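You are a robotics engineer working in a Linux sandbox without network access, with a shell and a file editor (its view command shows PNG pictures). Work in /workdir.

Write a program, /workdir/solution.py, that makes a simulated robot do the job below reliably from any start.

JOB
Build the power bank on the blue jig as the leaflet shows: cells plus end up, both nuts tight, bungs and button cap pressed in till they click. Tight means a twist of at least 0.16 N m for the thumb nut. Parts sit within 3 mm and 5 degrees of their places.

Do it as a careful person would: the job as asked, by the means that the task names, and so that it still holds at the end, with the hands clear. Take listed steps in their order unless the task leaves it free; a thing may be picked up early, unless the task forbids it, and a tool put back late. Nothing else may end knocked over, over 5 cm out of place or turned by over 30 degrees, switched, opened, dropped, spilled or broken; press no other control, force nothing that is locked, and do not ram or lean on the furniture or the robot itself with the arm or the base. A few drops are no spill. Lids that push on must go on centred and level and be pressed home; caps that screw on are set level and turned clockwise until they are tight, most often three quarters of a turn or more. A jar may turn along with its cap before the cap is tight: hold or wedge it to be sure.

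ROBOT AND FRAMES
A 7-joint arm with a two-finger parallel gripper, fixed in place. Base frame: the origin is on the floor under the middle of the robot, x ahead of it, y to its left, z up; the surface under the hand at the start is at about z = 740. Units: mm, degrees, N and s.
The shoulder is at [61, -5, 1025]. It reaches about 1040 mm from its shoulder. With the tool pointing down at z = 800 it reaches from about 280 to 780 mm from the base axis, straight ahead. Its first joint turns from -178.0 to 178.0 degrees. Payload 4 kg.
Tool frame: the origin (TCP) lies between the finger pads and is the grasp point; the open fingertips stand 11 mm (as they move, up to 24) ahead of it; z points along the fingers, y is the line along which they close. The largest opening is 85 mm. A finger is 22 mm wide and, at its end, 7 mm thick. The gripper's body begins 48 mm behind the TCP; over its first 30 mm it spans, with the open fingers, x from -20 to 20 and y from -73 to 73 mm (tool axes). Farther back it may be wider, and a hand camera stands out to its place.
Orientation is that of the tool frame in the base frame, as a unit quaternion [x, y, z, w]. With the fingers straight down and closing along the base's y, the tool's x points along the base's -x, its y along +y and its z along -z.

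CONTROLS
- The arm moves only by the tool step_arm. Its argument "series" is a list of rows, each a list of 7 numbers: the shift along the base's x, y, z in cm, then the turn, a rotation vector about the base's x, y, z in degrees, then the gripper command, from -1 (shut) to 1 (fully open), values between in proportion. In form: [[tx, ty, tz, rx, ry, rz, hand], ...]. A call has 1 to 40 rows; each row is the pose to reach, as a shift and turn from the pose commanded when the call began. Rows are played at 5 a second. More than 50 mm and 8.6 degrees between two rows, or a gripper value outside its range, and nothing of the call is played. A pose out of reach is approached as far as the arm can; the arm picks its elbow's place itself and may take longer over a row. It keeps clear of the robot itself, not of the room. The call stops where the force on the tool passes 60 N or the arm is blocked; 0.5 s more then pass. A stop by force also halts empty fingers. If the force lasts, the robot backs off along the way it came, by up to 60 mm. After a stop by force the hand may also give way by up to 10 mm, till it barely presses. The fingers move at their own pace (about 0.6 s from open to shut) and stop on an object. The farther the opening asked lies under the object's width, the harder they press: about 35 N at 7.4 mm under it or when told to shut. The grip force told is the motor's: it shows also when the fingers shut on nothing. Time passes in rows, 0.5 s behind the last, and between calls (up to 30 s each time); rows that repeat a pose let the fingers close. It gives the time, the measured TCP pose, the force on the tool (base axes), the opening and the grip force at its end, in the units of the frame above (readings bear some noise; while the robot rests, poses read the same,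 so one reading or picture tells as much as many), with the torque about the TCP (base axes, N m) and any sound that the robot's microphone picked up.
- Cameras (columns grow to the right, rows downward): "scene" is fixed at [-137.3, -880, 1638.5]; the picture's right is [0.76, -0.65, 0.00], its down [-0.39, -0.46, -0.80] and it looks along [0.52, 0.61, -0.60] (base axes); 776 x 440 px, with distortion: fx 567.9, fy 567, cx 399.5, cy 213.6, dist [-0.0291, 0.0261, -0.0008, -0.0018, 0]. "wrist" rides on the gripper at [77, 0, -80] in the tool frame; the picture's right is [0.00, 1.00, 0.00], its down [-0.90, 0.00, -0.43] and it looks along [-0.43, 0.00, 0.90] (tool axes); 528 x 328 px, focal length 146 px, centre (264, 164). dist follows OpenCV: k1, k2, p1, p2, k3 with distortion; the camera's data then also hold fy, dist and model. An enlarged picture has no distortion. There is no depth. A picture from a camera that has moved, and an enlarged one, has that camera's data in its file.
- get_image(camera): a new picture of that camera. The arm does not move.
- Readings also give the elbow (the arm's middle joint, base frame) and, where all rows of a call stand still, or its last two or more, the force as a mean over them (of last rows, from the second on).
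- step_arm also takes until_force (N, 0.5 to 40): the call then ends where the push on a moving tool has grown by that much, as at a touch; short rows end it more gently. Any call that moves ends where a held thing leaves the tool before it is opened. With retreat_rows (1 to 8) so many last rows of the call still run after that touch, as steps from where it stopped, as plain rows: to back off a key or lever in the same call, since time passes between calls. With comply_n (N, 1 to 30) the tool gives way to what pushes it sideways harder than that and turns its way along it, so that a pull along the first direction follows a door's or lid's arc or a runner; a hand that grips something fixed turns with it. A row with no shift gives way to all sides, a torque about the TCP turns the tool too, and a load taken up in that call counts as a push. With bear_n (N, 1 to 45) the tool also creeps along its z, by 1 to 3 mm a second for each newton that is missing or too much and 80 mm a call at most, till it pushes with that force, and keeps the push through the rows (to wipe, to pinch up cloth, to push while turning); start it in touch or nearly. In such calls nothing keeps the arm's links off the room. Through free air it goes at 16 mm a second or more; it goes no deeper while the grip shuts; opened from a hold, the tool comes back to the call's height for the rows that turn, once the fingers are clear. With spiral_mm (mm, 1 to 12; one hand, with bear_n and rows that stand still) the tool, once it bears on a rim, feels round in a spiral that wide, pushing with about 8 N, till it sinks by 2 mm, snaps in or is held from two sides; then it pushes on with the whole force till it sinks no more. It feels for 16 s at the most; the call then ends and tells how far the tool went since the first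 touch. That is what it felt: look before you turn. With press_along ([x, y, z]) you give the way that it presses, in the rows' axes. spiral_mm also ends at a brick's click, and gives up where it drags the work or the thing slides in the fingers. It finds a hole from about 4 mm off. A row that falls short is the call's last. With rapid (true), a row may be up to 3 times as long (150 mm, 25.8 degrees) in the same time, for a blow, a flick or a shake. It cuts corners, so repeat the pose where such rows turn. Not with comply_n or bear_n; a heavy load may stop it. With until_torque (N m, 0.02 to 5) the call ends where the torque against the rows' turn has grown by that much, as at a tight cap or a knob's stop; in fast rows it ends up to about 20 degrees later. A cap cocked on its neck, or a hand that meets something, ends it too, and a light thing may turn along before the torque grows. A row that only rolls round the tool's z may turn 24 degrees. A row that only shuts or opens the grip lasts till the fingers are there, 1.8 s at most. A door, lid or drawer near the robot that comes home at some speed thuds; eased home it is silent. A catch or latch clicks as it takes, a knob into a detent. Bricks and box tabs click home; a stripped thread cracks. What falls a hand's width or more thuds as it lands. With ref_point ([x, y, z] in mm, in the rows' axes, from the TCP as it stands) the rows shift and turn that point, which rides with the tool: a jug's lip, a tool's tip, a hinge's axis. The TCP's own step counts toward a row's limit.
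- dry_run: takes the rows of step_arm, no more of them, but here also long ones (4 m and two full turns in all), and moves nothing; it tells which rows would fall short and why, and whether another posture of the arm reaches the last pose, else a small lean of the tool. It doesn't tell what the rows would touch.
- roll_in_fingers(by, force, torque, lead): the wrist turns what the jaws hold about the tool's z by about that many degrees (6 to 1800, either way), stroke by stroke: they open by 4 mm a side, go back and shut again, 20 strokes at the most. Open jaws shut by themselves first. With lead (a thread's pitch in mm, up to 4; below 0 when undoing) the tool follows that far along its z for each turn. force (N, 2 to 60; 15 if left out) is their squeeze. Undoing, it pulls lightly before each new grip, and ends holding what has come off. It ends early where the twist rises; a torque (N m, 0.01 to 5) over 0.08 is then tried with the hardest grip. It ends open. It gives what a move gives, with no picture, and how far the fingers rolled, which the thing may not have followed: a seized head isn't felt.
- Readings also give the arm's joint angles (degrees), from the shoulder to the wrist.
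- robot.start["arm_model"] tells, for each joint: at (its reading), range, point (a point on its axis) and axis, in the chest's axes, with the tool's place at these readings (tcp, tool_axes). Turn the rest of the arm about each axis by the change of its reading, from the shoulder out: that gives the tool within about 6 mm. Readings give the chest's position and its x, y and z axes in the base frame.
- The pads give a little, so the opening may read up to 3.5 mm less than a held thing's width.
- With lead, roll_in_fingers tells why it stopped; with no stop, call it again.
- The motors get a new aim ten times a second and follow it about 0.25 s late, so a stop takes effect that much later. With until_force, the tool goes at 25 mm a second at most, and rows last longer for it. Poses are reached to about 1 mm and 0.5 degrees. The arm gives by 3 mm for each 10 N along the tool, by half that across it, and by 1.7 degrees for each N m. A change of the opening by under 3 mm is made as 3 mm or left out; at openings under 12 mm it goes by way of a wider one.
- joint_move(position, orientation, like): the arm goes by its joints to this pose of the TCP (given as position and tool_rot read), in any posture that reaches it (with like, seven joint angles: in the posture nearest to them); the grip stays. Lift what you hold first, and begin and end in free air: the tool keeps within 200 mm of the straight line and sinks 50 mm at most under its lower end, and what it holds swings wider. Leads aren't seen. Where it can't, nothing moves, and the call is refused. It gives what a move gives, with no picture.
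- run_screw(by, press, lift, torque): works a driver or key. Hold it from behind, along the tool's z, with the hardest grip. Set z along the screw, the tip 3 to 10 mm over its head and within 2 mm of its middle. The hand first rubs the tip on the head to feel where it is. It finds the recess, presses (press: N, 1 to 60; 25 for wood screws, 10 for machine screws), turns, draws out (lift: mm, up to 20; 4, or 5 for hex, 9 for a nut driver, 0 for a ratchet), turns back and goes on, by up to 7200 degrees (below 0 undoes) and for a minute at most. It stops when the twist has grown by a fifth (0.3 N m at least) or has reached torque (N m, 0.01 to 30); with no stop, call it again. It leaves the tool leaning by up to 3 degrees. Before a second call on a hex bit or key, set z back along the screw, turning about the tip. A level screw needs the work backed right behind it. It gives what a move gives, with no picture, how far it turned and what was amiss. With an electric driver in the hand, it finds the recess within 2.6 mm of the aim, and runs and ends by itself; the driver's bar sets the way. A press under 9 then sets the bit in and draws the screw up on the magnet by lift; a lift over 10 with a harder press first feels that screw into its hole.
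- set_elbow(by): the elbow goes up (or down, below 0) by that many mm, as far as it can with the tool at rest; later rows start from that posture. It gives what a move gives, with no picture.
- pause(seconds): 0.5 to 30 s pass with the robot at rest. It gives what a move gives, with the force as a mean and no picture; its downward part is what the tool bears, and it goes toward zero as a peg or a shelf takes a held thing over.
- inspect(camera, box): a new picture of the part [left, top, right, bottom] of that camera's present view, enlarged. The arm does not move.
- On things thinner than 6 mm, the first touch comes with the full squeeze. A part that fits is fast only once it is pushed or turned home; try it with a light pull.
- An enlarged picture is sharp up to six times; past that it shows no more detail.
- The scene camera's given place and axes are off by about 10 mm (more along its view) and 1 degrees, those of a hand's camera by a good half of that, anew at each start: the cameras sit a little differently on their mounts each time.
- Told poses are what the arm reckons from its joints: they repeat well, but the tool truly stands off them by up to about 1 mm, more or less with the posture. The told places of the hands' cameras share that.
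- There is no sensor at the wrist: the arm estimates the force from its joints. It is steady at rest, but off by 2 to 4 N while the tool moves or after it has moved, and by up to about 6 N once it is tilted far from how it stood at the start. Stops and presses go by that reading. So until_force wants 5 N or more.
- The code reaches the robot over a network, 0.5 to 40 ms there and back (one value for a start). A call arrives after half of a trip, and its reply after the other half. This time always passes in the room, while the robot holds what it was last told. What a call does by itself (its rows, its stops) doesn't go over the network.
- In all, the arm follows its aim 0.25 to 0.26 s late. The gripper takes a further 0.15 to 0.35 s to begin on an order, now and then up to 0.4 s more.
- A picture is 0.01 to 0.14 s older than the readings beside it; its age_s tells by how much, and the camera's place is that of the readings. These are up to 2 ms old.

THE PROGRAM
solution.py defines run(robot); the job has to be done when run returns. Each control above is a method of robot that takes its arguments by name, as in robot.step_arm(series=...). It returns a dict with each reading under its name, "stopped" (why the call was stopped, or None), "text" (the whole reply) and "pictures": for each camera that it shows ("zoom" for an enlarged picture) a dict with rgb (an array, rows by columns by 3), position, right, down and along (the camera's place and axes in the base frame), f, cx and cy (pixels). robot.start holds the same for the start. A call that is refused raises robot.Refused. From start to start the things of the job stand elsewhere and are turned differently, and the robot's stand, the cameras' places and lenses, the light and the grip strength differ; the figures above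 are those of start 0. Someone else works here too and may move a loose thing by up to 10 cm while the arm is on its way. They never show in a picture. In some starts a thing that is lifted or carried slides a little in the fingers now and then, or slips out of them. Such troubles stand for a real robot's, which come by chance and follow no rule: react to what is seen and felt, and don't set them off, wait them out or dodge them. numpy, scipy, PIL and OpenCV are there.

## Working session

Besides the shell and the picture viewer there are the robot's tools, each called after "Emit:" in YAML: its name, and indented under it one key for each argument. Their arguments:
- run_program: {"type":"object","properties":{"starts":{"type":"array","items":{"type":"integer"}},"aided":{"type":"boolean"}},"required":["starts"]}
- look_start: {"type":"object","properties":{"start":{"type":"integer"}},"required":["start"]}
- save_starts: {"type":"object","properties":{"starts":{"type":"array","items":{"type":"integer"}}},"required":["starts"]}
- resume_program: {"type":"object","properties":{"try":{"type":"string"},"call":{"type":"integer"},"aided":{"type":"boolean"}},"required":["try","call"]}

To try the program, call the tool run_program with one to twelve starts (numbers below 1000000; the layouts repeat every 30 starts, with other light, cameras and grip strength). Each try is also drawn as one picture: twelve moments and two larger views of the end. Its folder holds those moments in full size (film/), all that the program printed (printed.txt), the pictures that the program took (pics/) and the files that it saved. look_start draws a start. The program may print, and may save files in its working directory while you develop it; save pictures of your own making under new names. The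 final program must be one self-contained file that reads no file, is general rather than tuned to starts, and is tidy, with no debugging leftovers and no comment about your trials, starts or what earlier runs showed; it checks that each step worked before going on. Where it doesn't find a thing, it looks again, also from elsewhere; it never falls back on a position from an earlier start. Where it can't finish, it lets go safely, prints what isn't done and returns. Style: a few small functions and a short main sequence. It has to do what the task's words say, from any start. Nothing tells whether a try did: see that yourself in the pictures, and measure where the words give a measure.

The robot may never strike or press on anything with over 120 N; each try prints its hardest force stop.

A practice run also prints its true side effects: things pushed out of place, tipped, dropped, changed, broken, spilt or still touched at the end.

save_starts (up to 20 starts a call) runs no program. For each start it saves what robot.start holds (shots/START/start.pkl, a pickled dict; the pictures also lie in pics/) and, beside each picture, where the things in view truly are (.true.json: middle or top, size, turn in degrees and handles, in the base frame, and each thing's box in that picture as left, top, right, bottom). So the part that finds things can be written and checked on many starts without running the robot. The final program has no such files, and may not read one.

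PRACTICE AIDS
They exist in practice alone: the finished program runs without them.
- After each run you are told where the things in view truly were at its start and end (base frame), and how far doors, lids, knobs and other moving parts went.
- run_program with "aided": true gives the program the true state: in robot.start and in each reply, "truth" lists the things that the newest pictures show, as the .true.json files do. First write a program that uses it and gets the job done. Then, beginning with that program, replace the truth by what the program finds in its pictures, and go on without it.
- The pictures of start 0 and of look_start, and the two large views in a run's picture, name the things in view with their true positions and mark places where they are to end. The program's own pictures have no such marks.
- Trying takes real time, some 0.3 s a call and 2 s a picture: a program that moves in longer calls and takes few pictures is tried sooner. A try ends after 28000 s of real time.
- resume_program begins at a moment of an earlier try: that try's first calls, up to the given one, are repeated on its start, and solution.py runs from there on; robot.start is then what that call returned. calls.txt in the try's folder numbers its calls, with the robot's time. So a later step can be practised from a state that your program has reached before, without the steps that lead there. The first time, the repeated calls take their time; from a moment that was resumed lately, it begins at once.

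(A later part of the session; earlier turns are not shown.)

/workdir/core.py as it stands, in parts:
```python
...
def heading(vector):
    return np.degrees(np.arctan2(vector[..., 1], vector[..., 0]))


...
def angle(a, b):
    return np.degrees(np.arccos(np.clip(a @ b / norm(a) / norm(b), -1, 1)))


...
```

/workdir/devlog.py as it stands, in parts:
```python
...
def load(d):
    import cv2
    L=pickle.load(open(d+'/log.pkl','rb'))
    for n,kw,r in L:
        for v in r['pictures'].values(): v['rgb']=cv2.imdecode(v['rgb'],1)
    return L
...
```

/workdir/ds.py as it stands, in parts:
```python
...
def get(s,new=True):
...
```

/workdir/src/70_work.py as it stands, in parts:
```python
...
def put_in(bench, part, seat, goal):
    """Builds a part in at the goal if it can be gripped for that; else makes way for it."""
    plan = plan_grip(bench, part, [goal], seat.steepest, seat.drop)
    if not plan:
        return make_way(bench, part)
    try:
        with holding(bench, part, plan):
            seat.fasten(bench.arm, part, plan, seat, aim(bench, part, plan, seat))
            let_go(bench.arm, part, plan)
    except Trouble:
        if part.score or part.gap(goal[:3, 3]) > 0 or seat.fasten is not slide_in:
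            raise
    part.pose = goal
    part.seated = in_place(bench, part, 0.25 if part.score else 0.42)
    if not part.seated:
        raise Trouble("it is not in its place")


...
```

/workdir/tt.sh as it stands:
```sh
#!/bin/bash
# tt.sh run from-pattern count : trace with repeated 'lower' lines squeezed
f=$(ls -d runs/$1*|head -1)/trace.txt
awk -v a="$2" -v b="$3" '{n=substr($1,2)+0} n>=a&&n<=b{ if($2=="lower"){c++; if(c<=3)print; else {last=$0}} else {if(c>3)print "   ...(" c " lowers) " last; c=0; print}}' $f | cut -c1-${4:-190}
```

Emit:
run_program:
  starts: [100,101,102,103,104,105,106,107,108,109]

```text
start 100: the program ran to its end; ended at 663 s after 362 calls; force stops 0; side effects: none; picture: runs/027_start100/film.png
truly, at the start (base frame, mm): cell cradle middle [653.0, 296.0, 800.0], turned -95.0 degrees; round cell middle [292.0, 490.0, 772.0], turned 111.0 degrees; round cell middle [372.0, 338.0, 772.0], turned -78.0 degrees; round cell middle [511.0, 380.0, 780.0], turned 10.0 degrees; round cell middle [659.0, 578.0, 772.0], turned -11.0 degrees; round cell middle [561.0, 430.0, 780.0], turned 110.0 degrees; round cell middle [716.0, 314.0, 772.0], turned 90.0 degrees; brass pillar middle [348.0, 229.0, 763.0], turned 47.0 degrees; nylon spacer middle [765.0, -47.0, 744.0], turned 166.0 degrees; brass pillar middle [453.0, 413.0, 763.0], turned 108.0 degrees; nylon spacer middle [396.0, 130.0, 744.0], turned 178.0 degrees; contact bar middle [523.0, -70.0, 760.0], turned -90.0 degrees; booster board middle [588.0, -70.0, 762.0], turned -90.0 degrees; case sleeve middle [755.0, 527.0, 785.0], turned 57.0 degrees; port lid middle [653.0, -70.0, 760.0], turned -90.0 degrees; thumb nut middle [830.0, -121.0, 746.0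], turned 137.0 degrees
truly, at the end (base frame, mm): cell cradle middle [546.0, 155.0, 812.0], turned 90.0 degrees; round cell middle [546.0, 124.0, 789.0], turned 124.0 degrees; round cell middle [547.0, 103.0, 789.0], turned -31.0 degrees; round cell middle [546.0, 145.0, 789.0], turned 67.0 degrees; round cell middle [547.0, 207.0, 789.0], turned 33.0 degrees; round cell middle [546.0, 165.0, 789.0], turned 179.0 degrees; round cell middle [547.0, 187.0, 789.0], turned 172.0 degrees; brass pillar middle [547.0, 87.0, 799.0], turned -74.0 degrees; nylon spacer middle [546.0, 224.0, 836.0], turned -178.0 degrees; brass pillar middle [546.0, 225.0, 799.0], turned -180.0 degrees; nylon spacer middle [546.0, 86.0, 836.0], turned 176.0 degrees; contact bar middle [547.0, 156.0, 827.0], turned 90.0 degrees; booster board middle [576.0, -31.0, 760.0], turned -62.0 degrees; case sleeve middle [755.0, 527.0, 785.0], turned 57.0 degrees; port lid middle [653.0, -70.0, 760.0], turned -90.0 degrees; thumb nut middle [830.0, -121.0, 746.0], turned 137.0 degrees
pillar: injected: the held thing left the tool; trying again
board: injected: the held thing left the tool; trying again
Traceback (most recent call last):
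  File "solution.py", line 9, in run
    if robot.start['time_s']<1: __import__(MODE).run(r)
                                ~~~~~~~~~~~~~~~~~~~~^^^
  File "/workdir/stress.py", line 33, in run
    C.run(d)
    ~~~~~^^^
  File "/workdir/core.py", line 1597, in run
    build(bench)
    ~~~~~^^^^^^^
  File "/workdir/core.py", line 1583, in build
    thing = install(bench, seat, base @ frame((x, 0, seat.level)))
  File "/workdir/core.py", line 1563, in install
    part = bench.locate(seat.kind, part.middle if part else SHOULDER)
  File "/workdir/core.py", line 1075, in locate
    for guess, least in self.leads(kind, near):
                        ~~~~~~~~~~^^^^^^^^^^^^
  File "/workdir/core.py", line 1063, in leads
    for other in self.discover(kind, views, on_things)[:3]:
                 ~~~~~~~~~~~~~^^^^^^^^^^^^^^^^^^^^^^^^
  File "/workdir/core.py", line 1015, in discover
    found.append(search(kind, near, spot, 8 + 0.18 * max(kind.size), self.floors(kind, spot), 2))
                                                                     ~~~~~~~~~~~^^^^^^^^^^^^
  File "/workdir/core.py", line 993, in floors
    levels |= set(thing.kind.floors or [round(thing.top - self.table)] * thing.seated)
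                                       ~~~~~~~~~~~~~~~~~~~~~~~~~~~~~~~~^~~~~~~~~~~~~~
TypeError: can't multiply sequence by non-int of type 'numpy.bool'
real time 1098 cpu 124 MB 372 calls 363 pics 116

start 101: the program ran to its end; ended at 379 s after 202 calls; force stops 0; side effects: none; picture: runs/027_start101/film.png
truly, at the start (base frame, mm): cell cradle middle [344.0, 346.0, 800.0], turned 60.0 degrees; round cell middle [630.0, 493.0, 772.0], turned -82.0 degrees; round cell middle [511.0, 480.0, 780.0], turned -40.0 degrees; round cell middle [457.0, 250.0, 772.0], turned 25.0 degrees; round cell middle [535.0, 625.0, 772.0], turned -152.0 degrees; round cell middle [561.0, 480.0, 780.0], turned 110.0 degrees; round cell middle [688.0, 225.0, 772.0], turned -61.0 degrees; brass pillar middle [418.0, 184.0, 763.0], turned -162.0 degrees; nylon spacer middle [730.0, -80.0, 744.0], turned 79.0 degrees; brass pillar middle [461.0, 328.0, 763.0], turned 115.0 degrees; nylon spacer middle [742.0, -282.0, 744.0], turned 30.0 degrees; contact bar middle [523.0, -20.0, 760.0], turned -90.0 degrees; booster board middle [588.0, -20.0, 762.0], turned -90.0 degrees; case sleeve middle [695.0, 533.0, 785.0], turned 98.0 degrees; port lid middle [653.0, -20.0, 760.0], turned -90.0 degrees; thumb nut middle [775.0, -51.0, 746.0], turned -77.0 degrees
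truly, at the end (base frame, mm): cell cradle middle [546.0, 205.0, 812.0], turned 90.0 degrees; round cell middle [630.0, 493.0, 772.0], turned -82.0 degrees; round cell middle [547.0, 173.0, 789.0], turned 11.0 degrees; round cell middle [546.0, 153.0, 789.0], turned 86.0 degrees; round cell middle [535.0, 625.0, 772.0], turned -152.0 degrees; round cell middle [561.0, 480.0, 780.0], turned 110.0 degrees; round cell middle [442.0, 312.0, 749.0], turned 100.0 degrees; brass pillar middle [418.0, 184.0, 763.0], turned -162.0 degrees; nylon spacer middle [730.0, -80.0, 744.0], turned 79.0 degrees; brass pillar middle [460.0, 330.0, 763.0], turned 115.0 degrees; nylon spacer middle [742.0, -282.0, 744.0], turned 30.0 degrees; contact bar middle [523.0, -20.0, 760.0], turned -90.0 degrees; booster board middle [588.0, -20.0, 762.0], turned -90.0 degrees; case sleeve middle [695.0, 533.0, 785.0], turned 98.0 degrees; port lid middle [653.0, -20.0, 760.0], turned -90.0 degrees; thumb nut middle [775.0, -51.0, 746.0], turned -77.0 degrees
cell: stopped in row 10: the held thing left the tool; trying again
cell: it is not in its place; trying again
Traceback (most recent call last):
  File "solution.py", line 9, in run
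    if robot.start['time_s']<1: __import__(MODE).run(r)
                                ~~~~~~~~~~~~~~~~~~~~^^^
  File "/workdir/stress.py", line 33, in run
    C.run(d)
    ~~~~~^^^
  File "/workdir/core.py", line 1597, in run
    build(bench)
    ~~~~~^^^^^^^
  File "/workdir/core.py", line 1583, in build
    thing = install(bench, seat, base @ frame((x, 0, seat.level)))
  File "/workdir/core.py", line 1563, in install
    part = bench.locate(seat.kind, part.middle if part else SHOULDER)
  File "/workdir/core.py", line 1076, in locate
    seen = self.examine(guess)
  File "/workdir/core.py", line 1051, in examine
    return measure(thing, views, self.floors(thing.kind, thing.middle))
                                 ~~~~~~~~~~~^^^^^^^^^^^^^^^^^^^^^^^^^^
  File "/workdir/core.py", line 993, in floors
    levels |= set(thing.kind.floors or [round(thing.top - self.table)] * thing.seated)
                                       ~~~~~~~~~~~~~~~~~~~~~~~~~~~~~~~~^~~~~~~~~~~~~~
TypeError: can't multiply sequence by non-int of type 'numpy.bool'
real time 768 cpu 114 MB 371 calls 203 pics 69

start 102: the program ran to its end; ended at 2555 s after 1134 calls; force stops 0; side effects: pb spacer1 on the floor; picture: runs/027_start102/film.png
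truly, at the start (base frame, mm): cell cradle middle [458.0, 553.0, 800.0], turned 149.0 degrees; round cell middle [428.0, 432.0, 772.0], turned 48.0 degrees; round cell middle [524.0, 382.0, 780.0], turned -42.0 degrees; round cell middle [469.0, 201.0, 772.0], turned -146.0 degrees; round cell middle [803.0, 427.0, 772.0], turned -83.0 degrees; round cell middle [574.0, 380.0, 780.0], turned 108.0 degrees; round cell middle [728.0, 261.0, 772.0], turned -93.0 degrees; brass pillar middle [603.0, 103.0, 763.0], turned 7.0 degrees; nylon spacer middle [785.0, -305.0, 744.0], turned -127.0 degrees; brass pillar middle [646.0, 463.0, 763.0], turned 155.0 degrees; nylon spacer middle [344.0, -122.0, 744.0], turned -127.0 degrees; contact bar middle [523.0, -120.0, 760.0], turned -90.0 degrees; booster board middle [588.0, -120.0, 762.0], turned -90.0 degrees; case sleeve middle [683.0, 139.0, 785.0], turned 123.0 degrees; port lid middle [653.0, -120.0, 760.0], turned -90.0 degrees; thumb nut middle [415.0, 85.0, 746.0], turned -52.0 degrees
truly, at the end (base frame, mm): cell cradle middle [546.0, 105.0, 812.0], turned 90.0 degrees; round cell middle [547.0, 73.0, 789.0], turned 92.0 degrees; round cell middle [547.0, 94.0, 789.0], turned -16.0 degrees; round cell middle [547.0, 52.0, 789.0], turned -83.0 degrees; round cell middle [547.0, 157.0, 789.0], turned 170.0 degrees; round cell middle [547.0, 115.0, 789.0], turned 174.0 degrees; round cell middle [547.0, 136.0, 789.0], turned -4.0 degrees; brass pillar middle [547.0, 36.0, 799.0], turned -91.0 degrees; nylon spacer middle [546.0, 36.0, 836.0], turned 45.0 degrees; brass pillar middle [546.0, 173.0, 799.0], turned -159.0 degrees; contact bar middle [547.0, 104.0, 827.0], turned -90.0 degrees; booster board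 middle [360.0, -337.0, 746.0], turned -48.0 degrees; case sleeve middle [683.0, 139.0, 785.0], turned 123.0 degrees; port lid middle [653.0, -120.0, 760.0], turned -90.0 degrees; thumb nut middle [415.0, 85.0, 746.0], turned -52.0 degrees; thumb nut middle [662.0, -281.0, 754.0], turned -150.0 degrees
cell: stopped in row 1: the held thing left the tool; trying again
contact bar: injected: the held thing left the tool; trying again
spacer: stopped in row 11: the held thing left the tool; trying again
spacer: stopped in row 20: the held thing left the tool; trying again
spacer: the spacer has moved; trying again
Not done: a spacer could not be built in
real time 3356 cpu 949 MB 467 calls 1135 pics 447

start 103: the program ran to its end; ended at 2135 s after 921 calls; force stops 0; side effects: none; picture: runs/027_start103/film.png
truly, at the start (base frame, mm): cell cradle middle [728.0, 218.0, 800.0], turned 56.0 degrees; round cell middle [451.0, 521.0, 772.0], turned 62.0 degrees; round cell middle [383.0, 304.0, 772.0], turned 116.0 degrees; round cell middle [380.0, 254.0, 772.0], turned 123.0 degrees; round cell middle [668.0, 596.0, 772.0], turned -16.0 degrees; round cell middle [561.0, 430.0, 780.0], turned 110.0 degrees; round cell middle [638.0, 295.0, 772.0], turned 11.0 degrees; brass pillar middle [485.0, 73.0, 763.0], turned 10.0 degrees; nylon spacer middle [444.0, -231.0, 744.0], turned -176.0 degrees; brass pillar middle [646.0, 439.0, 763.0], turned 53.0 degrees; contact bar middle [558.0, -75.0, 760.0], turned -92.0 degrees; booster board middle [623.0, -78.0, 762.0], turned -92.0 degrees; case sleeve middle [788.0, 509.0, 785.0], turned -151.0 degrees; port lid middle [688.0, -81.0, 760.0], turned -92.0 degrees; thumb nut middle [786.0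, -118.0, 746.0], turned -179.0 degrees; thumb nut middle [740.0, -21.0, 751.0], turned -61.0 degrees
truly, at the end (base frame, mm): cell cradle middle [546.0, 155.0, 812.0], turned 90.0 degrees; case sleeve middle [546.0, 155.0, 807.0], turned 90.0 degrees; port lid middle [546.0, 155.0, 857.0], turned 90.0 degrees; thumb nut middle [546.0, 224.0, 867.0], turned -1.0 degrees; thumb nut middle [547.0, 86.0, 867.0], turned 19.0 degrees; dust bung middle [546.0, 187.0, 862.0], turned -90.0 degrees; dust bung middle [547.0, 123.0, 862.0], turned 90.0 degrees; button cap middle [546.0, 155.0, 862.0], turned 115.0 degrees; cell stand middle [536.0, 405.0, 751.0], turned -90.0 degrees; leaflet middle [905.0, 150.0, 873.0], turned -90.0 degrees; kit board middle [624.0, -143.0, 749.0], turned -92.0 degrees
pillar: injected: the held thing left the tool; trying again
board: injected: the held thing left the tool; trying again
sleeve: injected: the held thing left the tool; trying again
thumb nut: injected: the held thing left the tool; trying again
thumb nut: the held thing left the tool; trying again
thumb nut: it found no thread, so it is upside down; trying again
button cap: injected: the held thing left the tool; trying again
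Done.
real time 3077 cpu 232 MB 373 calls 922 pics 248

start 104: the program ran to its end; ended at 2037 s after 853 calls; force stops 1, the hardest at 64 N; side effects: none; picture: runs/027_start104/film.png
truly, at the start (base frame, mm): cell cradle middle [712.0, 104.0, 800.0], turned -81.0 degrees; round cell middle [498.0, 515.0, 772.0], turned 84.0 degrees; round cell middle [413.0, 399.0, 772.0], turned 60.0 degrees; round cell middle [511.0, 330.0, 780.0], turned 10.0 degrees; round cell middle [632.0, 486.0, 772.0], turned -88.0 degrees; round cell middle [742.0, 259.0, 772.0], turned 77.0 degrees; round cell middle [672.0, 324.0, 772.0], turned -27.0 degrees; brass pillar middle [654.0, 372.0, 763.0], turned 52.0 degrees; nylon spacer middle [630.0, -398.0, 744.0], turned -100.0 degrees; brass pillar middle [455.0, 211.0, 763.0], turned -23.0 degrees; nylon spacer middle [418.0, -19.0, 744.0], turned 173.0 degrees; contact bar middle [532.0, -114.0, 760.0], turned -85.0 degrees; booster board middle [597.0, -108.0, 762.0], turned -85.0 degrees; case sleeve middle [754.0, 409.0, 785.0], turned -68.0 degrees; port lid middle [661.0, -103.0, 760.0], turned -85.0 degrees; thumb nut middle [721.0, -390.0, 746.0], turned 148.0 degrees
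truly, at the end (base frame, mm): cell cradle middle [473.0, 131.0, 767.0], turned 30.0 degrees; case sleeve middle [475.0, 127.0, 768.0], turned 30.0 degrees; port lid middle [450.0, 170.0, 767.0], turned 30.0 degrees; thumb nut middle [504.0, 215.0, 777.0], turned -151.0 degrees; thumb nut middle [386.0, 145.0, 757.0], turned 30.0 degrees; dust bung middle [686.0, -266.0, 754.0], turned -85.0 degrees; dust bung middle [364.0, -278.0, 746.0], turned 165.0 degrees; button cap middle [569.0, -357.0, 748.0], turned -140.0 degrees; cell stand middle [536.0, 355.0, 751.0], turned -90.0 degrees; kit board middle [605.0, -173.0, 749.0], turned -85.0 degrees; leaflet middle [900.0, 49.0, 873.0], turned -93.0 degrees
cell: injected: the held thing left the tool; trying again
pillar: injected: the held thing left the tool; trying again
pillar: injected: the held thing left the tool; trying again
contact bar: injected: the held thing left the tool; trying again
board: injected: the held thing left the tool; trying again
thumb nut: injected: the held thing left the tool; trying again
thumb nut: the nut did not get tight; trying again
thumb nut: the fingers met something by the thumb nut; trying again
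thumb nut: the thumb nut has moved; trying again
thumb nut: the fingers met something by the thumb nut; trying again
thumb nut: the fingers met something by the thumb nut; trying again
thumb nut: the fingers met something by the thumb nut; trying again
dev trouble limit
real time 3018 cpu 363 MB 371 calls 854 pics 237

start 105: the program ran to its end; ended at 2006 s after 864 calls; force stops 0; side effects: none; picture: runs/027_start105/film.png
truly, at the start (base frame, mm): cell cradle middle [645.0, 287.0, 800.0], turned 99.0 degrees; round cell middle [548.0, 584.0, 772.0], turned 6.0 degrees; round cell middle [385.0, 348.0, 772.0], turned -135.0 degrees; round cell middle [393.0, 296.0, 772.0], turned -51.0 degrees; round cell middle [721.0, 559.0, 772.0], turned -66.0 degrees; round cell middle [570.0, 422.0, 780.0], turned 109.0 degrees; round cell middle [697.0, 112.0, 772.0], turned -179.0 degrees; brass pillar middle [750.0, 269.0, 763.0], turned -66.0 degrees; nylon spacer middle [344.0, 118.0, 744.0], turned 125.0 degrees; brass pillar middle [378.0, 441.0, 763.0], turned -144.0 degrees; nylon spacer middle [709.0, 53.0, 744.0], turned -31.0 degrees; contact bar middle [523.0, -70.0, 760.0], turned -90.0 degrees; booster board middle [588.0, -70.0, 762.0], turned -90.0 degrees; case sleeve middle [753.0, 481.0, 785.0], turned -166.0 degrees; port lid middle [653.0, -70.0, 760.0], turned -90.0 degrees; thumb nut middle [374.0, -213.0, 746.0], turned -162.0 degrees
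truly, at the end (base frame, mm): cell cradle middle [546.0, 155.0, 812.0], turned 90.0 degrees; case sleeve middle [547.0, 155.0, 807.0], turned -90.0 degrees; port lid middle [547.0, 156.0, 857.0], turned 90.0 degrees; thumb nut middle [546.0, 86.0, 867.0], turned -144.0 degrees; thumb nut middle [547.0, 224.0, 867.0], turned -50.0 degrees; dust bung middle [546.0, 124.0, 862.0], turned 90.0 degrees; dust bung middle [547.0, 188.0, 862.0], turned 90.0 degrees; button cap middle [547.0, 156.0, 862.0], turned -79.0 degrees; cell stand middle [545.0, 397.0, 751.0], turned -91.0 degrees; leaflet middle [921.0, 201.0, 873.0], turned -89.0 degrees; kit board middle [591.0, -135.0, 749.0], turned -90.0 degrees
cradle: it is not in its place; trying again
cell: injected: the held thing left the tool; trying again
pillar: the part did not go in; trying again
contact bar: injected: the held thing left the tool; trying again
sleeve: injected: the held thing left the tool; trying again
bung: stopped in row 14: the held thing left the tool; trying again
bung: stopped in row 13: the held thing left the tool; trying again
Done.
real time 3031 cpu 226 MB 370 calls 865 pics 234

start 106: the program ran to its end; ended at 2318 s after 975 calls; force stops 0; side effects: none; picture: runs/027_start106/film.png
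truly, at the start (base frame, mm): cell cradle middle [637.0, 93.0, 800.0], turned 106.0 degrees; round cell middle [381.0, 498.0, 772.0], turned 53.0 degrees; round cell middle [366.0, 386.0, 772.0], turned 140.0 degrees; round cell middle [471.0, 282.0, 772.0], turned 8.0 degrees; round cell middle [509.0, 473.0, 772.0], turned -133.0 degrees; round cell middle [601.0, 363.0, 780.0], turned 116.0 degrees; round cell middle [738.0, 130.0, 772.0], turned 56.0 degrees; brass pillar middle [420.0, 389.0, 763.0], turned 69.0 degrees; nylon spacer middle [624.0, -262.0, 752.0], turned -20.0 degrees; brass pillar middle [556.0, 507.0, 763.0], turned 164.0 degrees; nylon spacer middle [287.0, 6.0, 744.0], turned -22.0 degrees; contact bar middle [523.0, -120.0, 760.0], turned -90.0 degrees; booster board middle [588.0, -120.0, 762.0], turned -90.0 degrees; case sleeve middle [719.0, 401.0, 785.0], turned -84.0 degrees; port lid middle [653.0, -120.0, 760.0], turned -90.0 degrees; thumb nut middle [415.0, -260.0, 746.0], turned -80.0 degrees
truly, at the end (base frame, mm): cell cradle middle [546.0, 105.0, 812.0], turned 90.0 degrees; case sleeve middle [547.0, 105.0, 807.0], turned -90.0 degrees; port lid middle [547.0, 105.0, 857.0], turned 90.0 degrees; thumb nut middle [547.0, 36.0, 867.0], turned -92.0 degrees; thumb nut middle [547.0, 174.0, 867.0], turned 45.0 degrees; dust bung middle [547.0, 137.0, 862.0], turned 90.0 degrees; dust bung middle [547.0, 73.0, 862.0], turned 91.0 degrees; button cap middle [547.0, 105.0, 862.0], turned -61.0 degrees; cell stand middle [579.0, 335.0, 751.0], turned -84.0 degrees; leaflet middle [887.0, 50.0, 873.0], turned -95.0 degrees; kit board middle [591.0, -185.0, 749.0], turned -90.0 degrees
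pillar: injected: the held thing left the tool; trying again
board: injected: the held thing left the tool; trying again
lid: injected: the held thing left the tool; trying again
button cap: the button cap was not gripped; trying again
button cap: injected: the held thing left the tool; trying again
bung: injected: the held thing left the tool; trying again
Done.
real time 3480 cpu 377 MB 371 calls 976 pics 300

start 107: the program ran to its end; ended at 1605 s after 707 calls; force stops 0; side effects: none; picture: runs/027_start107/film.png
truly, at the start (base frame, mm): cell cradle middle [646.0, 48.0, 800.0], turned 103.0 degrees; round cell middle [378.0, 219.0, 772.0], turned -86.0 degrees; round cell middle [437.0, 279.0, 772.0], turned -106.0 degrees; round cell middle [423.0, 66.0, 772.0], turned 134.0 degrees; round cell middle [468.0, 392.0, 772.0], turned -102.0 degrees; round cell middle [561.0, 280.0, 780.0], turned 110.0 degrees; round cell middle [758.0, 57.0, 772.0], turned -150.0 degrees; brass pillar middle [689.0, -68.0, 763.0], turned 83.0 degrees; nylon spacer middle [421.0, -126.0, 744.0], turned -165.0 degrees; brass pillar middle [635.0, 262.0, 763.0], turned 146.0 degrees; nylon spacer middle [403.0, -96.0, 744.0], turned 164.0 degrees; contact bar middle [523.0, -220.0, 760.0], turned -90.0 degrees; booster board middle [588.0, -220.0, 762.0], turned -90.0 degrees; case sleeve middle [781.0, 386.0, 785.0], turned -129.0 degrees; port lid middle [653.0, -220.0, 760.0], turned -90.0 degrees; thumb nut middle [725.0, -206.0, 746.0], turned -57.0 degrees
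truly, at the end (base frame, mm): cell cradle middle [619.0, 4.0, 766.0], turned -90.0 degrees; case sleeve middle [615.0, 4.0, 766.0], turned 90.0 degrees; port lid middle [666.0, 3.0, 757.0], turned 88.0 degrees; thumb nut middle [674.0, -65.0, 754.0], turned -100.0 degrees; thumb nut middle [779.0, -340.0, 746.0], turned 15.0 degrees; dust bung middle [645.0, -104.0, 746.0], turned 100.0 degrees; dust bung middle [452.0, -318.0, 746.0], turned 63.0 degrees; button cap middle [801.0, -274.0, 748.0], turned 92.0 degrees; cell stand middle [536.0, 255.0, 751.0], turned -90.0 degrees; leaflet middle [898.0, -28.0, 873.0], turned -86.0 degrees; kit board middle [591.0, -285.0, 749.0], turned -90.0 degrees
cell: injected: the held thing left the tool; trying again
contact bar: injected: the held thing left the tool; trying again
spacer: the spacer has moved; trying again
spacer: injected: the held thing left the tool; trying again
board: injected: the held thing left the tool; trying again
board: there is no way to get at the board; trying again
sleeve: injected: the held thing left the tool; trying again
thumb nut: the nut did not get tight; trying again
thumb nut: the fingers met something by the thumb nut; trying again
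thumb nut: the fingers met something by the thumb nut; trying again
thumb nut: the fingers met something by the thumb nut; trying again
Traceback (most recent call last):
  File "solution.py", line 9, in run
    if robot.start['time_s']<1: __import__(MODE).run(r)
                                ~~~~~~~~~~~~~~~~~~~~^^^
  File "/workdir/stress.py", line 33, in run
    C.run(d)
    ~~~~~^^^
  File "/workdir/core.py", line 1597, in run
    build(bench)
    ~~~~~^^^^^^^
  File "/workdir/core.py", line 1583, in build
    thing = install(bench, seat, base @ frame((x, 0, seat.level)))
  File "/workdir/core.py", line 1563, in install
    part = bench.locate(seat.kind, part.middle if part else SHOULDER)
  File "/workdir/core.py", line 1075, in locate
    for guess, least in self.leads(kind, near):
                        ~~~~~~~~~~^^^^^^^^^^^^
  File "/workdir/core.py", line 1063, in leads
    for other in self.discover(kind, views, on_things)[:3]:
                 ~~~~~~~~~~~~~^^^^^^^^^^^^^^^^^^^^^^^^
  File "/workdir/core.py", line 1015, in discover
    found.append(search(kind, near, spot, 8 + 0.18 * max(kind.size), self.floors(kind, spot), 2))
                                                                     ~~~~~~~~~~~^^^^^^^^^^^^
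  File "/workdir/core.py", line 993, in floors
    levels |= set(thing.kind.floors or [round(thing.top - self.table)] * thing.seated)
                                       ~~~~~~~~~~~~~~~~~~~~~~~~~~~~~~~~^~~~~~~~~~~~~~
TypeError: can't multiply sequence by non-int of type 'numpy.bool'
real time 2400 cpu 323 MB 385 calls 708 pics 216

start 108: the program ran to its end; ended at 2628 s after 1077 calls; force stops 1, the hardest at 63 N; side effects: none; picture: runs/027_start108/film.png
truly, at the start (base frame, mm): cell cradle middle [704.0, -12.0, 800.0], turned -142.0 degrees; round cell middle [477.0, 295.0, 772.0], turned 55.0 degrees; round cell middle [525.0, 173.0, 780.0], turned -40.0 degrees; round cell middle [411.0, -93.0, 772.0], turned 8.0 degrees; round cell middle [816.0, 218.0, 772.0], turned 148.0 degrees; round cell middle [577.0, 122.0, 780.0], turned -68.0 degrees; round cell middle [566.0, 23.0, 772.0], turned -118.0 degrees; brass pillar middle [402.0, 9.0, 763.0], turned -79.0 degrees; nylon spacer middle [416.0, -257.0, 744.0], turned 78.0 degrees; brass pillar middle [709.0, 282.0, 763.0], turned 144.0 degrees; nylon spacer middle [594.0, -517.0, 752.0], turned -56.0 degrees; contact bar middle [473.0, -336.0, 760.0], turned -92.0 degrees; booster board middle [538.0, -338.0, 762.0], turned -92.0 degrees; case sleeve middle [696.0, 167.0, 785.0], turned 144.0 degrees; port lid middle [603.0, -340.0, 760.0], turned -92.0 degrees; thumb nut middle [652.0, -143.0, 746.0], turned 11.0 degrees
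truly, at the end (base frame, mm): cell cradle middle [546.0, -95.0, 812.0], turned 90.0 degrees; case sleeve middle [546.0, -95.0, 807.0], turned 90.0 degrees; port lid middle [547.0, -94.0, 857.0], turned -90.0 degrees; thumb nut middle [546.0, -164.0, 867.0], turned -42.0 degrees; thumb nut middle [546.0, -26.0, 867.0], turned -86.0 degrees; dust bung middle [547.0, -63.0, 862.0], turned 90.0 degrees; dust bung middle [547.0, -126.0, 862.0], turned 90.0 degrees; button cap middle [547.0, -94.0, 862.0], turned -154.0 degrees; cell stand middle [550.0, 148.0, 751.0], turned -90.0 degrees; leaflet middle [918.0, -23.0, 873.0], turned -89.0 degrees; kit board middle [539.0, -403.0, 749.0], turned -92.0 degrees
cell: injected: the held thing left the tool; trying again
pillar: injected: the held thing left the tool; trying again
spacer: injected: the held thing left the tool; trying again
lid: it is not in its place; trying again
thumb nut: injected: the held thing left the tool; trying again
thumb nut: injected: the held thing left the tool; trying again
No click was heard from the button cap.
No click was heard from the bung.
No click was heard from the bung.
Done.
real time 3852 cpu 478 MB 386 calls 1078 pics 303

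start 109: the program ran to its end; ended at 1693 s after 749 calls; force stops 1, the hardest at 65 N; side effects: none; picture: runs/027_start109/film.png
truly, at the start (base frame, mm): cell cradle middle [751.0, 135.0, 800.0], turned -172.0 degrees; round cell middle [407.0, 400.0, 772.0], turned -38.0 degrees; round cell middle [477.0, 216.0, 772.0], turned -108.0 degrees; round cell middle [495.0, 62.0, 772.0], turned 120.0 degrees; round cell middle [527.0, 474.0, 772.0], turned -172.0 degrees; round cell middle [628.0, 339.0, 780.0], turned 107.0 degrees; round cell middle [685.0, -22.0, 772.0], turned 26.0 degrees; brass pillar middle [691.0, 68.0, 763.0], turned 98.0 degrees; nylon spacer middle [787.0, -339.0, 744.0], turned -14.0 degrees; brass pillar middle [539.0, 39.0, 763.0], turned 83.0 degrees; nylon spacer middle [487.0, -106.0, 744.0], turned 82.0 degrees; contact bar middle [573.0, -170.0, 760.0], turned -90.0 degrees; booster board middle [638.0, -170.0, 762.0], turned -90.0 degrees; case sleeve middle [846.0, 378.0, 785.0], turned -179.0 degrees; port lid middle [703.0, -170.0, 760.0], turned -90.0 degrees; thumb nut middle [371.0, -207.0, 746.0], turned -163.0 degrees
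truly, at the end (base frame, mm): cell cradle middle [428.0, 284.0, 756.0], turned 9.0 degrees; case sleeve middle [429.0, 279.0, 756.0], turned 9.0 degrees; port lid middle [421.0, 328.0, 757.0], turned -172.0 degrees; dust bung middle [498.0, 55.0, 746.0], turned -176.0 degrees; dust bung middle [537.0, -347.0, 746.0], turned -90.0 degrees; button cap middle [481.0, 60.0, 747.0], turned 10.0 degrees; cell stand middle [602.0, 316.0, 751.0], turned -93.0 degrees
cell: stopped in row 4: the held thing left the tool; trying again
cell: stopped in row 4: the held thing left the tool; trying again
pillar: injected: the held thing left the tool; trying again
spacer: injected: the held thing left the tool; trying again
board: injected: the held thing left the tool; trying again
sleeve: the part did not go in; trying again
thumb nut: the nut did not get tight; trying again
thumb nut: the thumb nut has moved; trying again
thumb nut: stopped in row 8: the force on the tool passed its limit at 65 N (the readings are from after the stop); trying again
thumb nut: the fingers met something by the thumb nut; trying again
thumb nut: the thumb nut has moved; trying again
thumb nut: the thumb nut has moved; trying again
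dev trouble limit
real time 2960 cpu 213 MB 370 calls 750 pics 203
```

```bash
cd /workdir; sed -i 's/    part.seated = in_place(bench, part, 0.25 if part.score else 0.42)/    part.seated = bool(in_place(bench, part, 0.25 if part.score else 0.42))/' src/70_work.py; for s in 104 107 109; do n=$(grep "did not get tight" runs/027_start$s/trace.txt | head -1| sed 's/\[\([0-9]*\)\].*/\1/'); echo == $s; ./tt.sh 027_start$s $((n-60)) $((n+2)) 200 | grep -v "vote" | tail -22; done; grep -h roll runs/027_start103/trace.txt | cut -c1-150
```

```text
== 104
[711] held 0.55 shift [-0.31, -0.05, -0.03] turn [0.0, 0.06, 0.0] 22.8
[711] held 0.57 shift [-0.66, -0.04, 0.71] turn [0.0, 1.95, 0.0] 22.8
[713] lower [1.02, -6.0] end [-0.19, 0.66, 0.03] True [-1.1, 2.6, 0.1] [-0.29, 0.16, 0.08] 22.8
[723] measure nut(293.1,384.3,746.2 y-16.0 t0.3 s0.66) nut(293.1,384.3,746.2 y-16.3 t0.4 s0.66)
[723] plan 1.43 22.4 [11, 11] drop 0 tool z [-0.0, 0.0, -1.0] [0.0, -0.0, -1.0] held [0.0, -0.0, 25.36]
[725] hover nut(293.1,384.2,746.1 y-16.4 t0.3 s0.68) [0.02, -0.03, -0.1]
[727] lower [0] end [-0.05, -0.26, 0.08] False [0.2, 1.5, 0.1] [-0.06, 0.3, 0.09] 34.0
[728] grip 22.1 33.1 [-0.3, 2.4, -0.3]
[731] held 0.76 shift [0.11, -0.06, -0.12] turn [-0.01, -0.02, 0.0] 22.1
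[731] held 0.78 shift [-0.06, -0.06, 0.09] turn [-0.01, 1.0, 0.0] 22.1
[731] guide rod(546.5,174.0,862.0 y-0.0 t0.0 s0.48) [-0.08, 0.51, 0.0]
[733] lower [11, 0] end [-0.1, -0.04, 4.82] True [-0.4, 0.4, 1.2] [-0.1, 0.18, 0.14] 22.1
[736] roll [0.4, -0.24, 4.42] [0.18, -0.4, 2.88]  | fingers rolled: 920.0 | strokes: 6
[739] roll [-50.7, 27.66, -9.68] [-50.92, 27.5, -11.22]  | stops so far: 1, the hardest at 64 N | stopped: the force on the tool passed its limit at 64 N (the readings are from after the stop); the co
[742] roll [0.3, 0.26, 4.22] [0.08, 0.1, 2.68]  | stops so far: 1, the hardest at 64 N | fingers rolled: 0.0 | strokes: 0 | stopped: the jaws are shut, and hold nothing
[745] roll [0.5, 0.16, 5.32] [0.28, 0.0, 3.78]  | stops so far: 1, the hardest at 64 N | fingers rolled: 0.0 | strokes: 0 | stopped: the jaws are shut, and hold nothing
[748] roll [0.4, 0.06, 4.12] [0.18, -0.1, 2.58]  | stops so far: 1, the hardest at 64 N | fingers rolled: 0.0 | strokes: 0 | stopped: the jaws are shut, and hold nothing
[751] roll [0.4, 0.06, 4.12] [0.18, -0.1, 2.58]  | stops so far: 1, the hardest at 64 N | fingers rolled: 0.0 | strokes: 0 | stopped: the jaws are shut, and hold nothing
[754] roll [-0.1, 0.66, 5.42] [-0.32, 0.5, 3.88]  | stops so far: 1, the hardest at 64 N | fingers rolled: 0.0 | strokes: 0 | stopped: the jaws are shut, and hold nothing
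[757] roll [-0.2, -0.54, 4.02] [-0.42, -0.7, 2.48]  | stops so far: 1, the hardest at 64 N | fingers rolled: 0.0 | strokes: 0 | stopped: the jaws are shut, and hold nothing
[758] TROUBLE the nut did not get tight
[759] astray [24.0, 44.7, 83.3, 91.2, -54.5, 83.0, 83.0] [-20.68, 23.89, -0.0, 89.45, -7.51, 59.23, 43.75] [0.18, -0.19, -0.06]
== 107
[578] confirm lid(546.0,4.7,856.6 y89.9 t0.0 s0.46) [-0.11, -0.34, 0.18]
[578] checkpoint 578
[578] ===== thumb nut -69
[585] measure nut(724.2,-206.0,745.8 y3.7 t0.7 s0.66) nut(724.2,-205.9,745.8 y3.5 t1.9 s0.67)
[585] plan 2.92 22.4 [11, 11] drop 0 tool z [-0.01, 0.01, -1.0] [0.0, 0.0, -1.0] held [0.0, -0.0, 25.36]
[587] hover nut(724.6,-205.3,745.8 y3.3 t0.7 s0.67) [0.38, 0.68, 0.02]
[589] lower [0] end [0.05, -0.34, -0.08] False [1.3, -1.5, 1.4] [0.06, 0.1, -0.12] 33.2
[590] grip 22.0 36.2 [1.4, -1.4, 1.4]
[593] held 0.76 shift [-0.15, 0.08, 0.01] turn [0.0, 0.08, 0.0] 22.0
[593] held 0.77 shift [-0.32, 0.09, 0.2] turn [0.0, 0.65, 0.0] 22.0
[593] guide rod(546.2,-64.5,861.4 y-0.0 t0.0 s0.56) [0.17, -0.49, -0.0]
[595] lower [11, 0] end [-0.24, 0.11, 4.81] True [3.0, -1.6, 3.1] [0.19, 0.4, 0.06] 22.0
[598] roll [-1.54, 1.61, 5.61] [-0.92, 1.58, 4.05]  | fingers rolled: 930.0 | strokes: 6
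[601] roll [-1.54, 0.71, 6.01] [-0.92, 0.68, 4.45]  | fingers rolled: 880.0 | strokes: 6
[604] roll [-0.94, -1.29, 7.51] [-0.32, -1.32, 5.95]  | heard: thud | fingers rolled: 0.0 | strokes: 0 | stopped: the grip shut on nothing
[607] roll [-0.34, 0.21, 2.01] [0.28, 0.18, 0.45]  | fingers rolled: 0.0 | strokes: 0 | stopped: the jaws are shut, and hold nothing
[610] roll [-0.74, 0.11, 2.81] [-0.12, 0.08, 1.25]  | fingers rolled: 0.0 | strokes: 0 | stopped: the jaws are shut, and hold nothing
[613] roll [-0.74, 0.11, 2.81] [-0.12, 0.08, 1.25]  | fingers rolled: 0.0 | strokes: 0 | stopped: the jaws are shut, and hold nothing
[616] roll [-0.64, -0.09, 2.51] [-0.02, -0.12, 0.95]  | fingers rolled: 0.0 | strokes: 0 | stopped: the jaws are shut, and hold nothing
[619] roll [-0.64, -0.09, 2.51] [-0.02, -0.12, 0.95]  | fingers rolled: 0.0 | strokes: 0 | stopped: the jaws are shut, and hold nothing
[620] TROUBLE the nut did not get tight
[621] astray [-3.1, 42.4, 83.9, 95.3, -52.9, 81.2, 85.8] [-50.1, 21.48, -0.0, 93.34, -7.95, 58.03, 46.33] [-0.38, -0.06, -0.36]
== 109
[605] measure nut(368.3,-327.9,745.5 y-121.8 t0.4 s0.71) nut(368.3,-327.8,745.5 y-122.9 t1.9 s0.70)
[605] plan 1.43 22.4 [11, 11] drop 0 tool z [0.0, 0.01, -1.0] [-0.0, 0.0, -1.0] held [0.0, -0.0, 25.36]
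[607] hover nut(368.2,-327.8,745.4 y-122.3 t0.4 s0.70) [-0.1, 0.13, -0.09]
[609] lower [0] end [-0.22, -0.51, 0.06] False [1.3, -1.3, 0.0] [-0.11, 0.17, 0.32] 33.3
[610] grip 22.8 34.9 [1.2, -1.3, 0.0]
[614] held 0.77 shift [-0.31, -0.01, -0.22] turn [0.01, 0.13, 0.0] 22.8
[614] held 0.78 shift [0.24, -0.01, -0.79] turn [0.0, 1.36, 0.0] 22.8
[614] guide rod(597.1,125.0,861.2 y-0.0 t0.0 s0.53) [-0.12, 0.19, -0.0]
[616] lower [11, 0] end [0.64, -0.04, 11.36] True [2.7, -1.3, 0.7] [-0.1, 0.3, 0.29] 22.8
[618] lower [11.36, 0.0] end [0.12, 0.36, 11.26] True [2.7, -1.6, 0.5] [-0.03, 0.35, 0.09] 22.8
[620] lower [11.26, 0.0] end [0.78, 0.66, 12.16] True [1.4, 0.2, -0.6] [-0.4, 0.02, -0.16] 22.8
   ...(6 lowers) [626] lower [11.16, 0.0] end [-0.54, -0.58, 4.96] True [1.7, -1.6, 0.2] [0.02, 0.21, 0.04] 22.8
[629] roll [-1.86, -1.04, 4.26] [0.22, -0.21, 2.59]  | fingers rolled: 910.0 | strokes: 6
[632] roll [-3.46, -2.34, 4.46] [-1.38, -1.51, 2.79]  | fingers rolled: 160.0 | strokes: 2 | stopped: the grip shut on nothing
[635] roll [-2.06, -0.84, 3.96] [0.02, -0.01, 2.29]  | fingers rolled: 0.0 | strokes: 0 | stopped: the jaws are shut, and hold nothing
[638] roll [-2.06, -0.84, 3.96] [0.02, -0.01, 2.29]  | fingers rolled: 0.0 | strokes: 0 | stopped: the jaws are shut, and hold nothing
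[641] roll [-1.96, -0.94, 4.86] [0.12, -0.11, 3.19]  | fingers rolled: 0.0 | strokes: 0 | stopped: the jaws are shut, and hold nothing
[644] roll [-1.96, -0.84, 3.66] [0.12, -0.01, 1.99]  | fingers rolled: 0.0 | strokes: 0 | stopped: the jaws are shut, and hold nothing
[647] roll [-2.06, -0.84, 4.86] [0.02, -0.01, 3.19]  | fingers rolled: 0.0 | strokes: 0 | stopped: the jaws are shut, and hold nothing
[650] roll [-1.96, -0.94, 3.86] [0.12, -0.11, 2.19]  | fingers rolled: 0.0 | strokes: 0 | stopped: the jaws are shut, and hold nothing
[651] TROUBLE the nut did not get tight
[652] astray [8.2, 34.5, 55.4, 85.9, -38.2, 70.4, 65.7] [-24.72, 27.18, -0.0, 84.24, -7.0, 60.83, 40.78] [-0.12, -0.17, -0.36]
[610] roll [-7.08, -1.61, 4.23] [-0.84, 0.08, 2.72]  | fingers rolled: 930.0 | strokes: 6
[613] roll [-7.38, -0.21, 3.33] [-1.14, 1.48, 1.82]  | fingers rolled: 880.0 | strokes: 6
[616] roll [-7.38, -1.81, 3.33] [-1.14, -0.12, 1.82]  | fingers rolled: 353.0 | strokes: 5 | stopped: the twist at the wrist rose to the torque asked 
[619] roll [-6.08, -1.71, 1.83] [0.16, -0.02, 0.32]  | fingers rolled: 2.0 | strokes: 2 | stopped: the twist at the wrist rose to the torque asked for
[772] roll [0.62, 0.41, 4.89] [0.48, 0.28, 2.72]  | fingers rolled: 920.0 | strokes: 6
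[775] roll [0.32, 1.61, 3.99] [0.18, 1.48, 1.82]  | fingers rolled: 880.0 | strokes: 6
[778] roll [-0.38, 1.21, 2.99] [-0.52, 1.08, 0.82]  | fingers rolled: 379.0 | strokes: 5 | stopped: the twist at the wrist rose to the torque asked fo
[781] roll [1.32, 0.71, 2.79] [1.18, 0.58, 0.62]  | fingers rolled: 2.0 | strokes: 2 | stopped: the twist at the wrist rose to the torque asked for
```

```bash
cd /workdir && cat > /tmp/d.py <<'EOF'
import sys; sys.path.insert(0,'/workdir')
from ds import *
from devlog import load
from scipy.spatial.transform import Rotation as R
for run,a,b in (('027_start104',733,740),('027_start107',595,605),('027_start109',626,633),('027_start103',607,620),('025_start35',99,104)):
    L=load('runs/'+run); print(run)
    for n in range(a,b):
        nm,kw,r=L[n]; M=R.from_quat(r['tool_rot']).as_matrix()
        print(n,nm[:4],len(kw.get('series',[])),r['position'],'yaw%.0f tilt%.1f'%(C.heading(M[:,0]),C.angle(M[:,2],-C.UP)),np.round(r['joint angles']).astype(int),'op',r['opening'],r['wrist_force'],round(r['time_s']),r.get('heard',''))
EOF
python /tmp/d.py; python - <<'EOF'
import sys; sys.path.insert(0,'/workdir')
from devlog import load
L=load('/workdir/runs/027_start104'); print(L[739][2]['text'])
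EOF
```

```text
027_start104
733 step 10 [546.1, 173.8, 891.1] yaw15 tilt0.2 [ 30  37  18  86 -12  59   5] op 22.1 [-0.4, 0.4, 1.2] 1650 
734 step 3 [546.1, 173.8, 891.0] yaw15 tilt0.2 [ 30  37  18  86 -12  59   5] op 31.3 [-0.6, 0.3, 0.8] 1652 
735 step 2 [545.9, 174.0, 892.2] yaw15 tilt0.2 [ 30  36  18  86 -12  60   5] op 31.3 [-0.3, 0.7, 0.0] 1653 
736 roll 0 [546.6, 173.6, 890.7] yaw175 tilt0.3 [  49   44   52   87  -37   68 -175] op 34.5 [-0.6, 1.7, 0.4] 1715 
737 step 3 [546.5, 173.6, 890.7] yaw175 tilt0.3 [  49   44   52   87  -37   68 -175] op 31.3 [-0.6, 1.6, 0.5] 1716 
738 step 21 [546.4, 173.7, 890.1] yaw150 tilt0.3 [  56   82  114   87  -83  115 -176] op 31.3 [-0.4, 0.9, 1.1] 1718 
739 roll 0 [495.5, 201.5, 876.6] yaw-25 tilt8.8 [ 62  65  87  86 -61  96  -1] op 29.7 [-0.2, 2.4, 0.4] 1728 
027_start107
595 step 10 [546.3, -64.3, 890.5] yaw0 tilt0.2 [  6  34  21  91 -14  57  20] op 22.0 [3.0, -1.6, 3.1] 1195 
596 step 3 [546.3, -64.3, 890.5] yaw0 tilt0.2 [  6  34  21  91 -14  57  20] op 31.2 [3.1, -1.7, 2.7] 1197 
597 step 2 [546.3, -64.2, 891.9] yaw0 tilt0.2 [  6  34  21  91 -14  58  20] op 31.2 [2.9, -1.8, 1.1] 1198 
598 roll 0 [545.0, -62.8, 891.3] yaw150 tilt0.8 [  27   43   58   93  -38   66 -170] op 34.5 [1.0, -3.8, 0.6] 1260 
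599 step 3 [545.0, -62.8, 891.3] yaw150 tilt0.8 [  27   43   58   93  -38   66 -170] op 31.2 [1.1, -3.8, 0.6] 1261 
600 step 20 [544.6, -63.4, 890.8] yaw118 tilt0.7 [  30   85  118   93  -82  118 -175] op 31.2 [1.3, -2.8, -1.3] 1264 
601 roll 0 [545.0, -63.7, 891.7] yaw138 tilt0.5 [  30   48   68   93  -47   72 -175] op 34.5 [0.6, -1.9, 0.2] 1334 
602 step 3 [545.0, -63.7, 891.8] yaw138 tilt0.5 [  30   48   68   93  -47   72 -175] op 31.2 [0.6, -1.8, 0.3] 1335 
603 step 19 [544.7, -63.6, 890.4] yaw118 tilt0.2 [  30   84  117   93  -82  117 -176] op 31.2 [2.3, -2.7, -0.4] 1337 
604 roll 0 [545.6, -65.7, 893.2] yaw-62 tilt1.2 [ 35  64  93  93 -64  90  -3] op 0.0 [1.5, -3.0, 1.1] 1354 thud
027_start109
626 step 9 [596.2, 124.4, 890.4] yaw15 tilt0.3 [ -7  46 -38  76  28  67 -18] op 22.8 [1.7, -1.6, 0.2] 1324 
627 step 3 [596.2, 124.4, 890.4] yaw15 tilt0.3 [ -7  46 -38  76  28  67 -18] op 32.0 [1.7, -1.6, 0.0] 1326 
628 step 2 [596.3, 124.7, 891.3] yaw15 tilt0.3 [ -6  46 -38  77  29  67 -19] op 32.0 [1.9, -1.6, -0.9] 1327 
629 roll 0 [595.8, 124.1, 889.7] yaw-176 tilt0.6 [  34   44   40   79  -30   68 -167] op 34.7 [2.0, -0.5, -0.1] 1389 
630 step 3 [595.8, 124.1, 889.7] yaw-176 tilt0.7 [  34   44   40   79  -30   68 -167] op 31.6 [2.0, -0.5, 0.0] 1390 
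631 step 23 [595.8, 124.4, 889.9] yaw150 tilt0.3 [  47   80  110   79  -84  111 -175] op 31.6 [2.4, -1.1, -0.2] 1392 
632 roll 0 [594.2, 122.8, 889.9] yaw-12 tilt0.5 [ 42  50  59  79 -44  75   7] op 0.0 [1.7, -1.0, 1.0] 1425 
027_start103
607 step 10 [552.8, 87.4, 891.1] yaw15 tilt0.3 [-13  41 -40  87  28  62 -18] op 22.8 [-1.0, -1.7, 1.6] 1168 
608 step 3 [552.8, 87.3, 891.0] yaw15 tilt0.3 [-13  41 -40  87  28  62 -18] op 32.0 [-0.5, -2.0, 1.4] 1169 
609 step 4 [547.3, 85.7, 892.4] yaw15 tilt0.3 [-14  40 -40  89  28  61 -18] op 32.0 [-0.3, -0.1, 0.4] 1171 
610 roll 0 [545.9, 85.9, 890.6] yaw165 tilt0.3 [  40   41   50   91  -34   64 -176] op 34.8 [-0.1, -0.9, -0.7] 1233 
611 step 3 [545.9, 85.9, 890.6] yaw165 tilt0.3 [  40   41   50   91  -34   64 -176] op 32.0 [0.0, -1.0, -0.7] 1234 
612 step 20 [545.2, 83.6, 890.2] yaw136 tilt0.1 [  47   84  118   92  -82  117 -175] op 31.6 [-0.5, -1.0, 1.0] 1236 
613 roll 0 [545.6, 87.3, 889.7] yaw156 tilt0.7 [  47   48   67   91  -46   72 -176] op 34.8 [-0.7, -0.8, 0.5] 1308 
614 step 3 [545.6, 87.3, 889.8] yaw156 tilt0.7 [  47   48   67   91  -46   72 -176] op 31.6 [-0.7, -0.8, 0.6] 1309 
615 step 19 [545.1, 86.9, 889.7] yaw137 tilt0.7 [  47   84  118   92  -82  117 -175] op 31.6 [0.2, -0.2, 0.2] 1311 
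616 roll 0 [545.6, 85.7, 889.7] yaw-53 tilt0.4 [ 32  37  35  91 -23  60 -44] op 34.4 [-0.5, -1.0, -1.4] 1359 
617 step 3 [545.6, 85.7, 889.7] yaw-53 tilt0.4 [ 32  37  35  91 -23  60 -44] op 31.2 [-0.5, -1.0, -1.4] 1360 
618 step 10 [546.6, 85.7, 888.0] yaw15 tilt0.3 [ 20  34  16  91 -10  56  14] op 31.2 [-2.3, -0.8, 1.0] 1363 
619 roll 0 [546.9, 85.8, 888.2] yaw5 tilt0.2 [ 21  34  18  91 -12  57   5] op 34.4 [-0.6, -0.8, 0.2] 1375 
025_start35
99 step 10 [546.0, 74.3, 889.7] yaw15 tilt0.2 [12 33  6 91 -4 56 10] op 22.8 [0.6, 0.6, 2.0] 1462 
100 roll 0 [545.0, 74.1, 887.5] yaw165 tilt0.5 [  40   42   53   93  -36   64 -173] op 34.8 [0.4, 0.5, -1.1] 1524 
101 roll 0 [546.0, 74.6, 886.6] yaw165 tilt1.0 [  40   42   52   92  -35   64 -175] op 34.8 [0.4, 1.6, -0.2] 1595 
102 roll 0 [545.6, 74.4, 886.2] yaw-169 tilt0.7 [  36   39   45   93  -30   61 -152] op 34.4 [0.9, 0.4, 0.7] 1635 
103 roll 0 [545.2, 74.3, 886.2] yaw-175 tilt0.5 [  37   39   47   93  -31   61 -157] op 34.4 [0.7, 0.0, -0.6] 1646 
time_s: 1728.0
position: [495.5, 201.5, 876.6]
tool_rot: [0.974, -0.215, -0.072, 0.027]
wrist_force: [-0.2, 2.4, 0.4]
wrist_torque: [-0.23, 0.18, -0.03]
opening: 29.7
grip_force: 0.1
joint angles: [61.5, 65.4, 87.2, 86.3, -60.7, 96.5, -0.6]
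elbow: [254.1, 333.1, 1194.2]
chest position: [0.3, 0.1, 1024.8]
chest axes: [[1.0, -0.0001, 0.0], [0.0001, 1.0, -0.0001], [0.0, 0.0001, 1.0]]
stops so far: 1, the hardest at 64 N
stopped: the force on the tool passed its limit at 64 N (the readings are from after the stop); the commanded pose is now the measured one
fingers rolled: 0.0
strokes: 0
```

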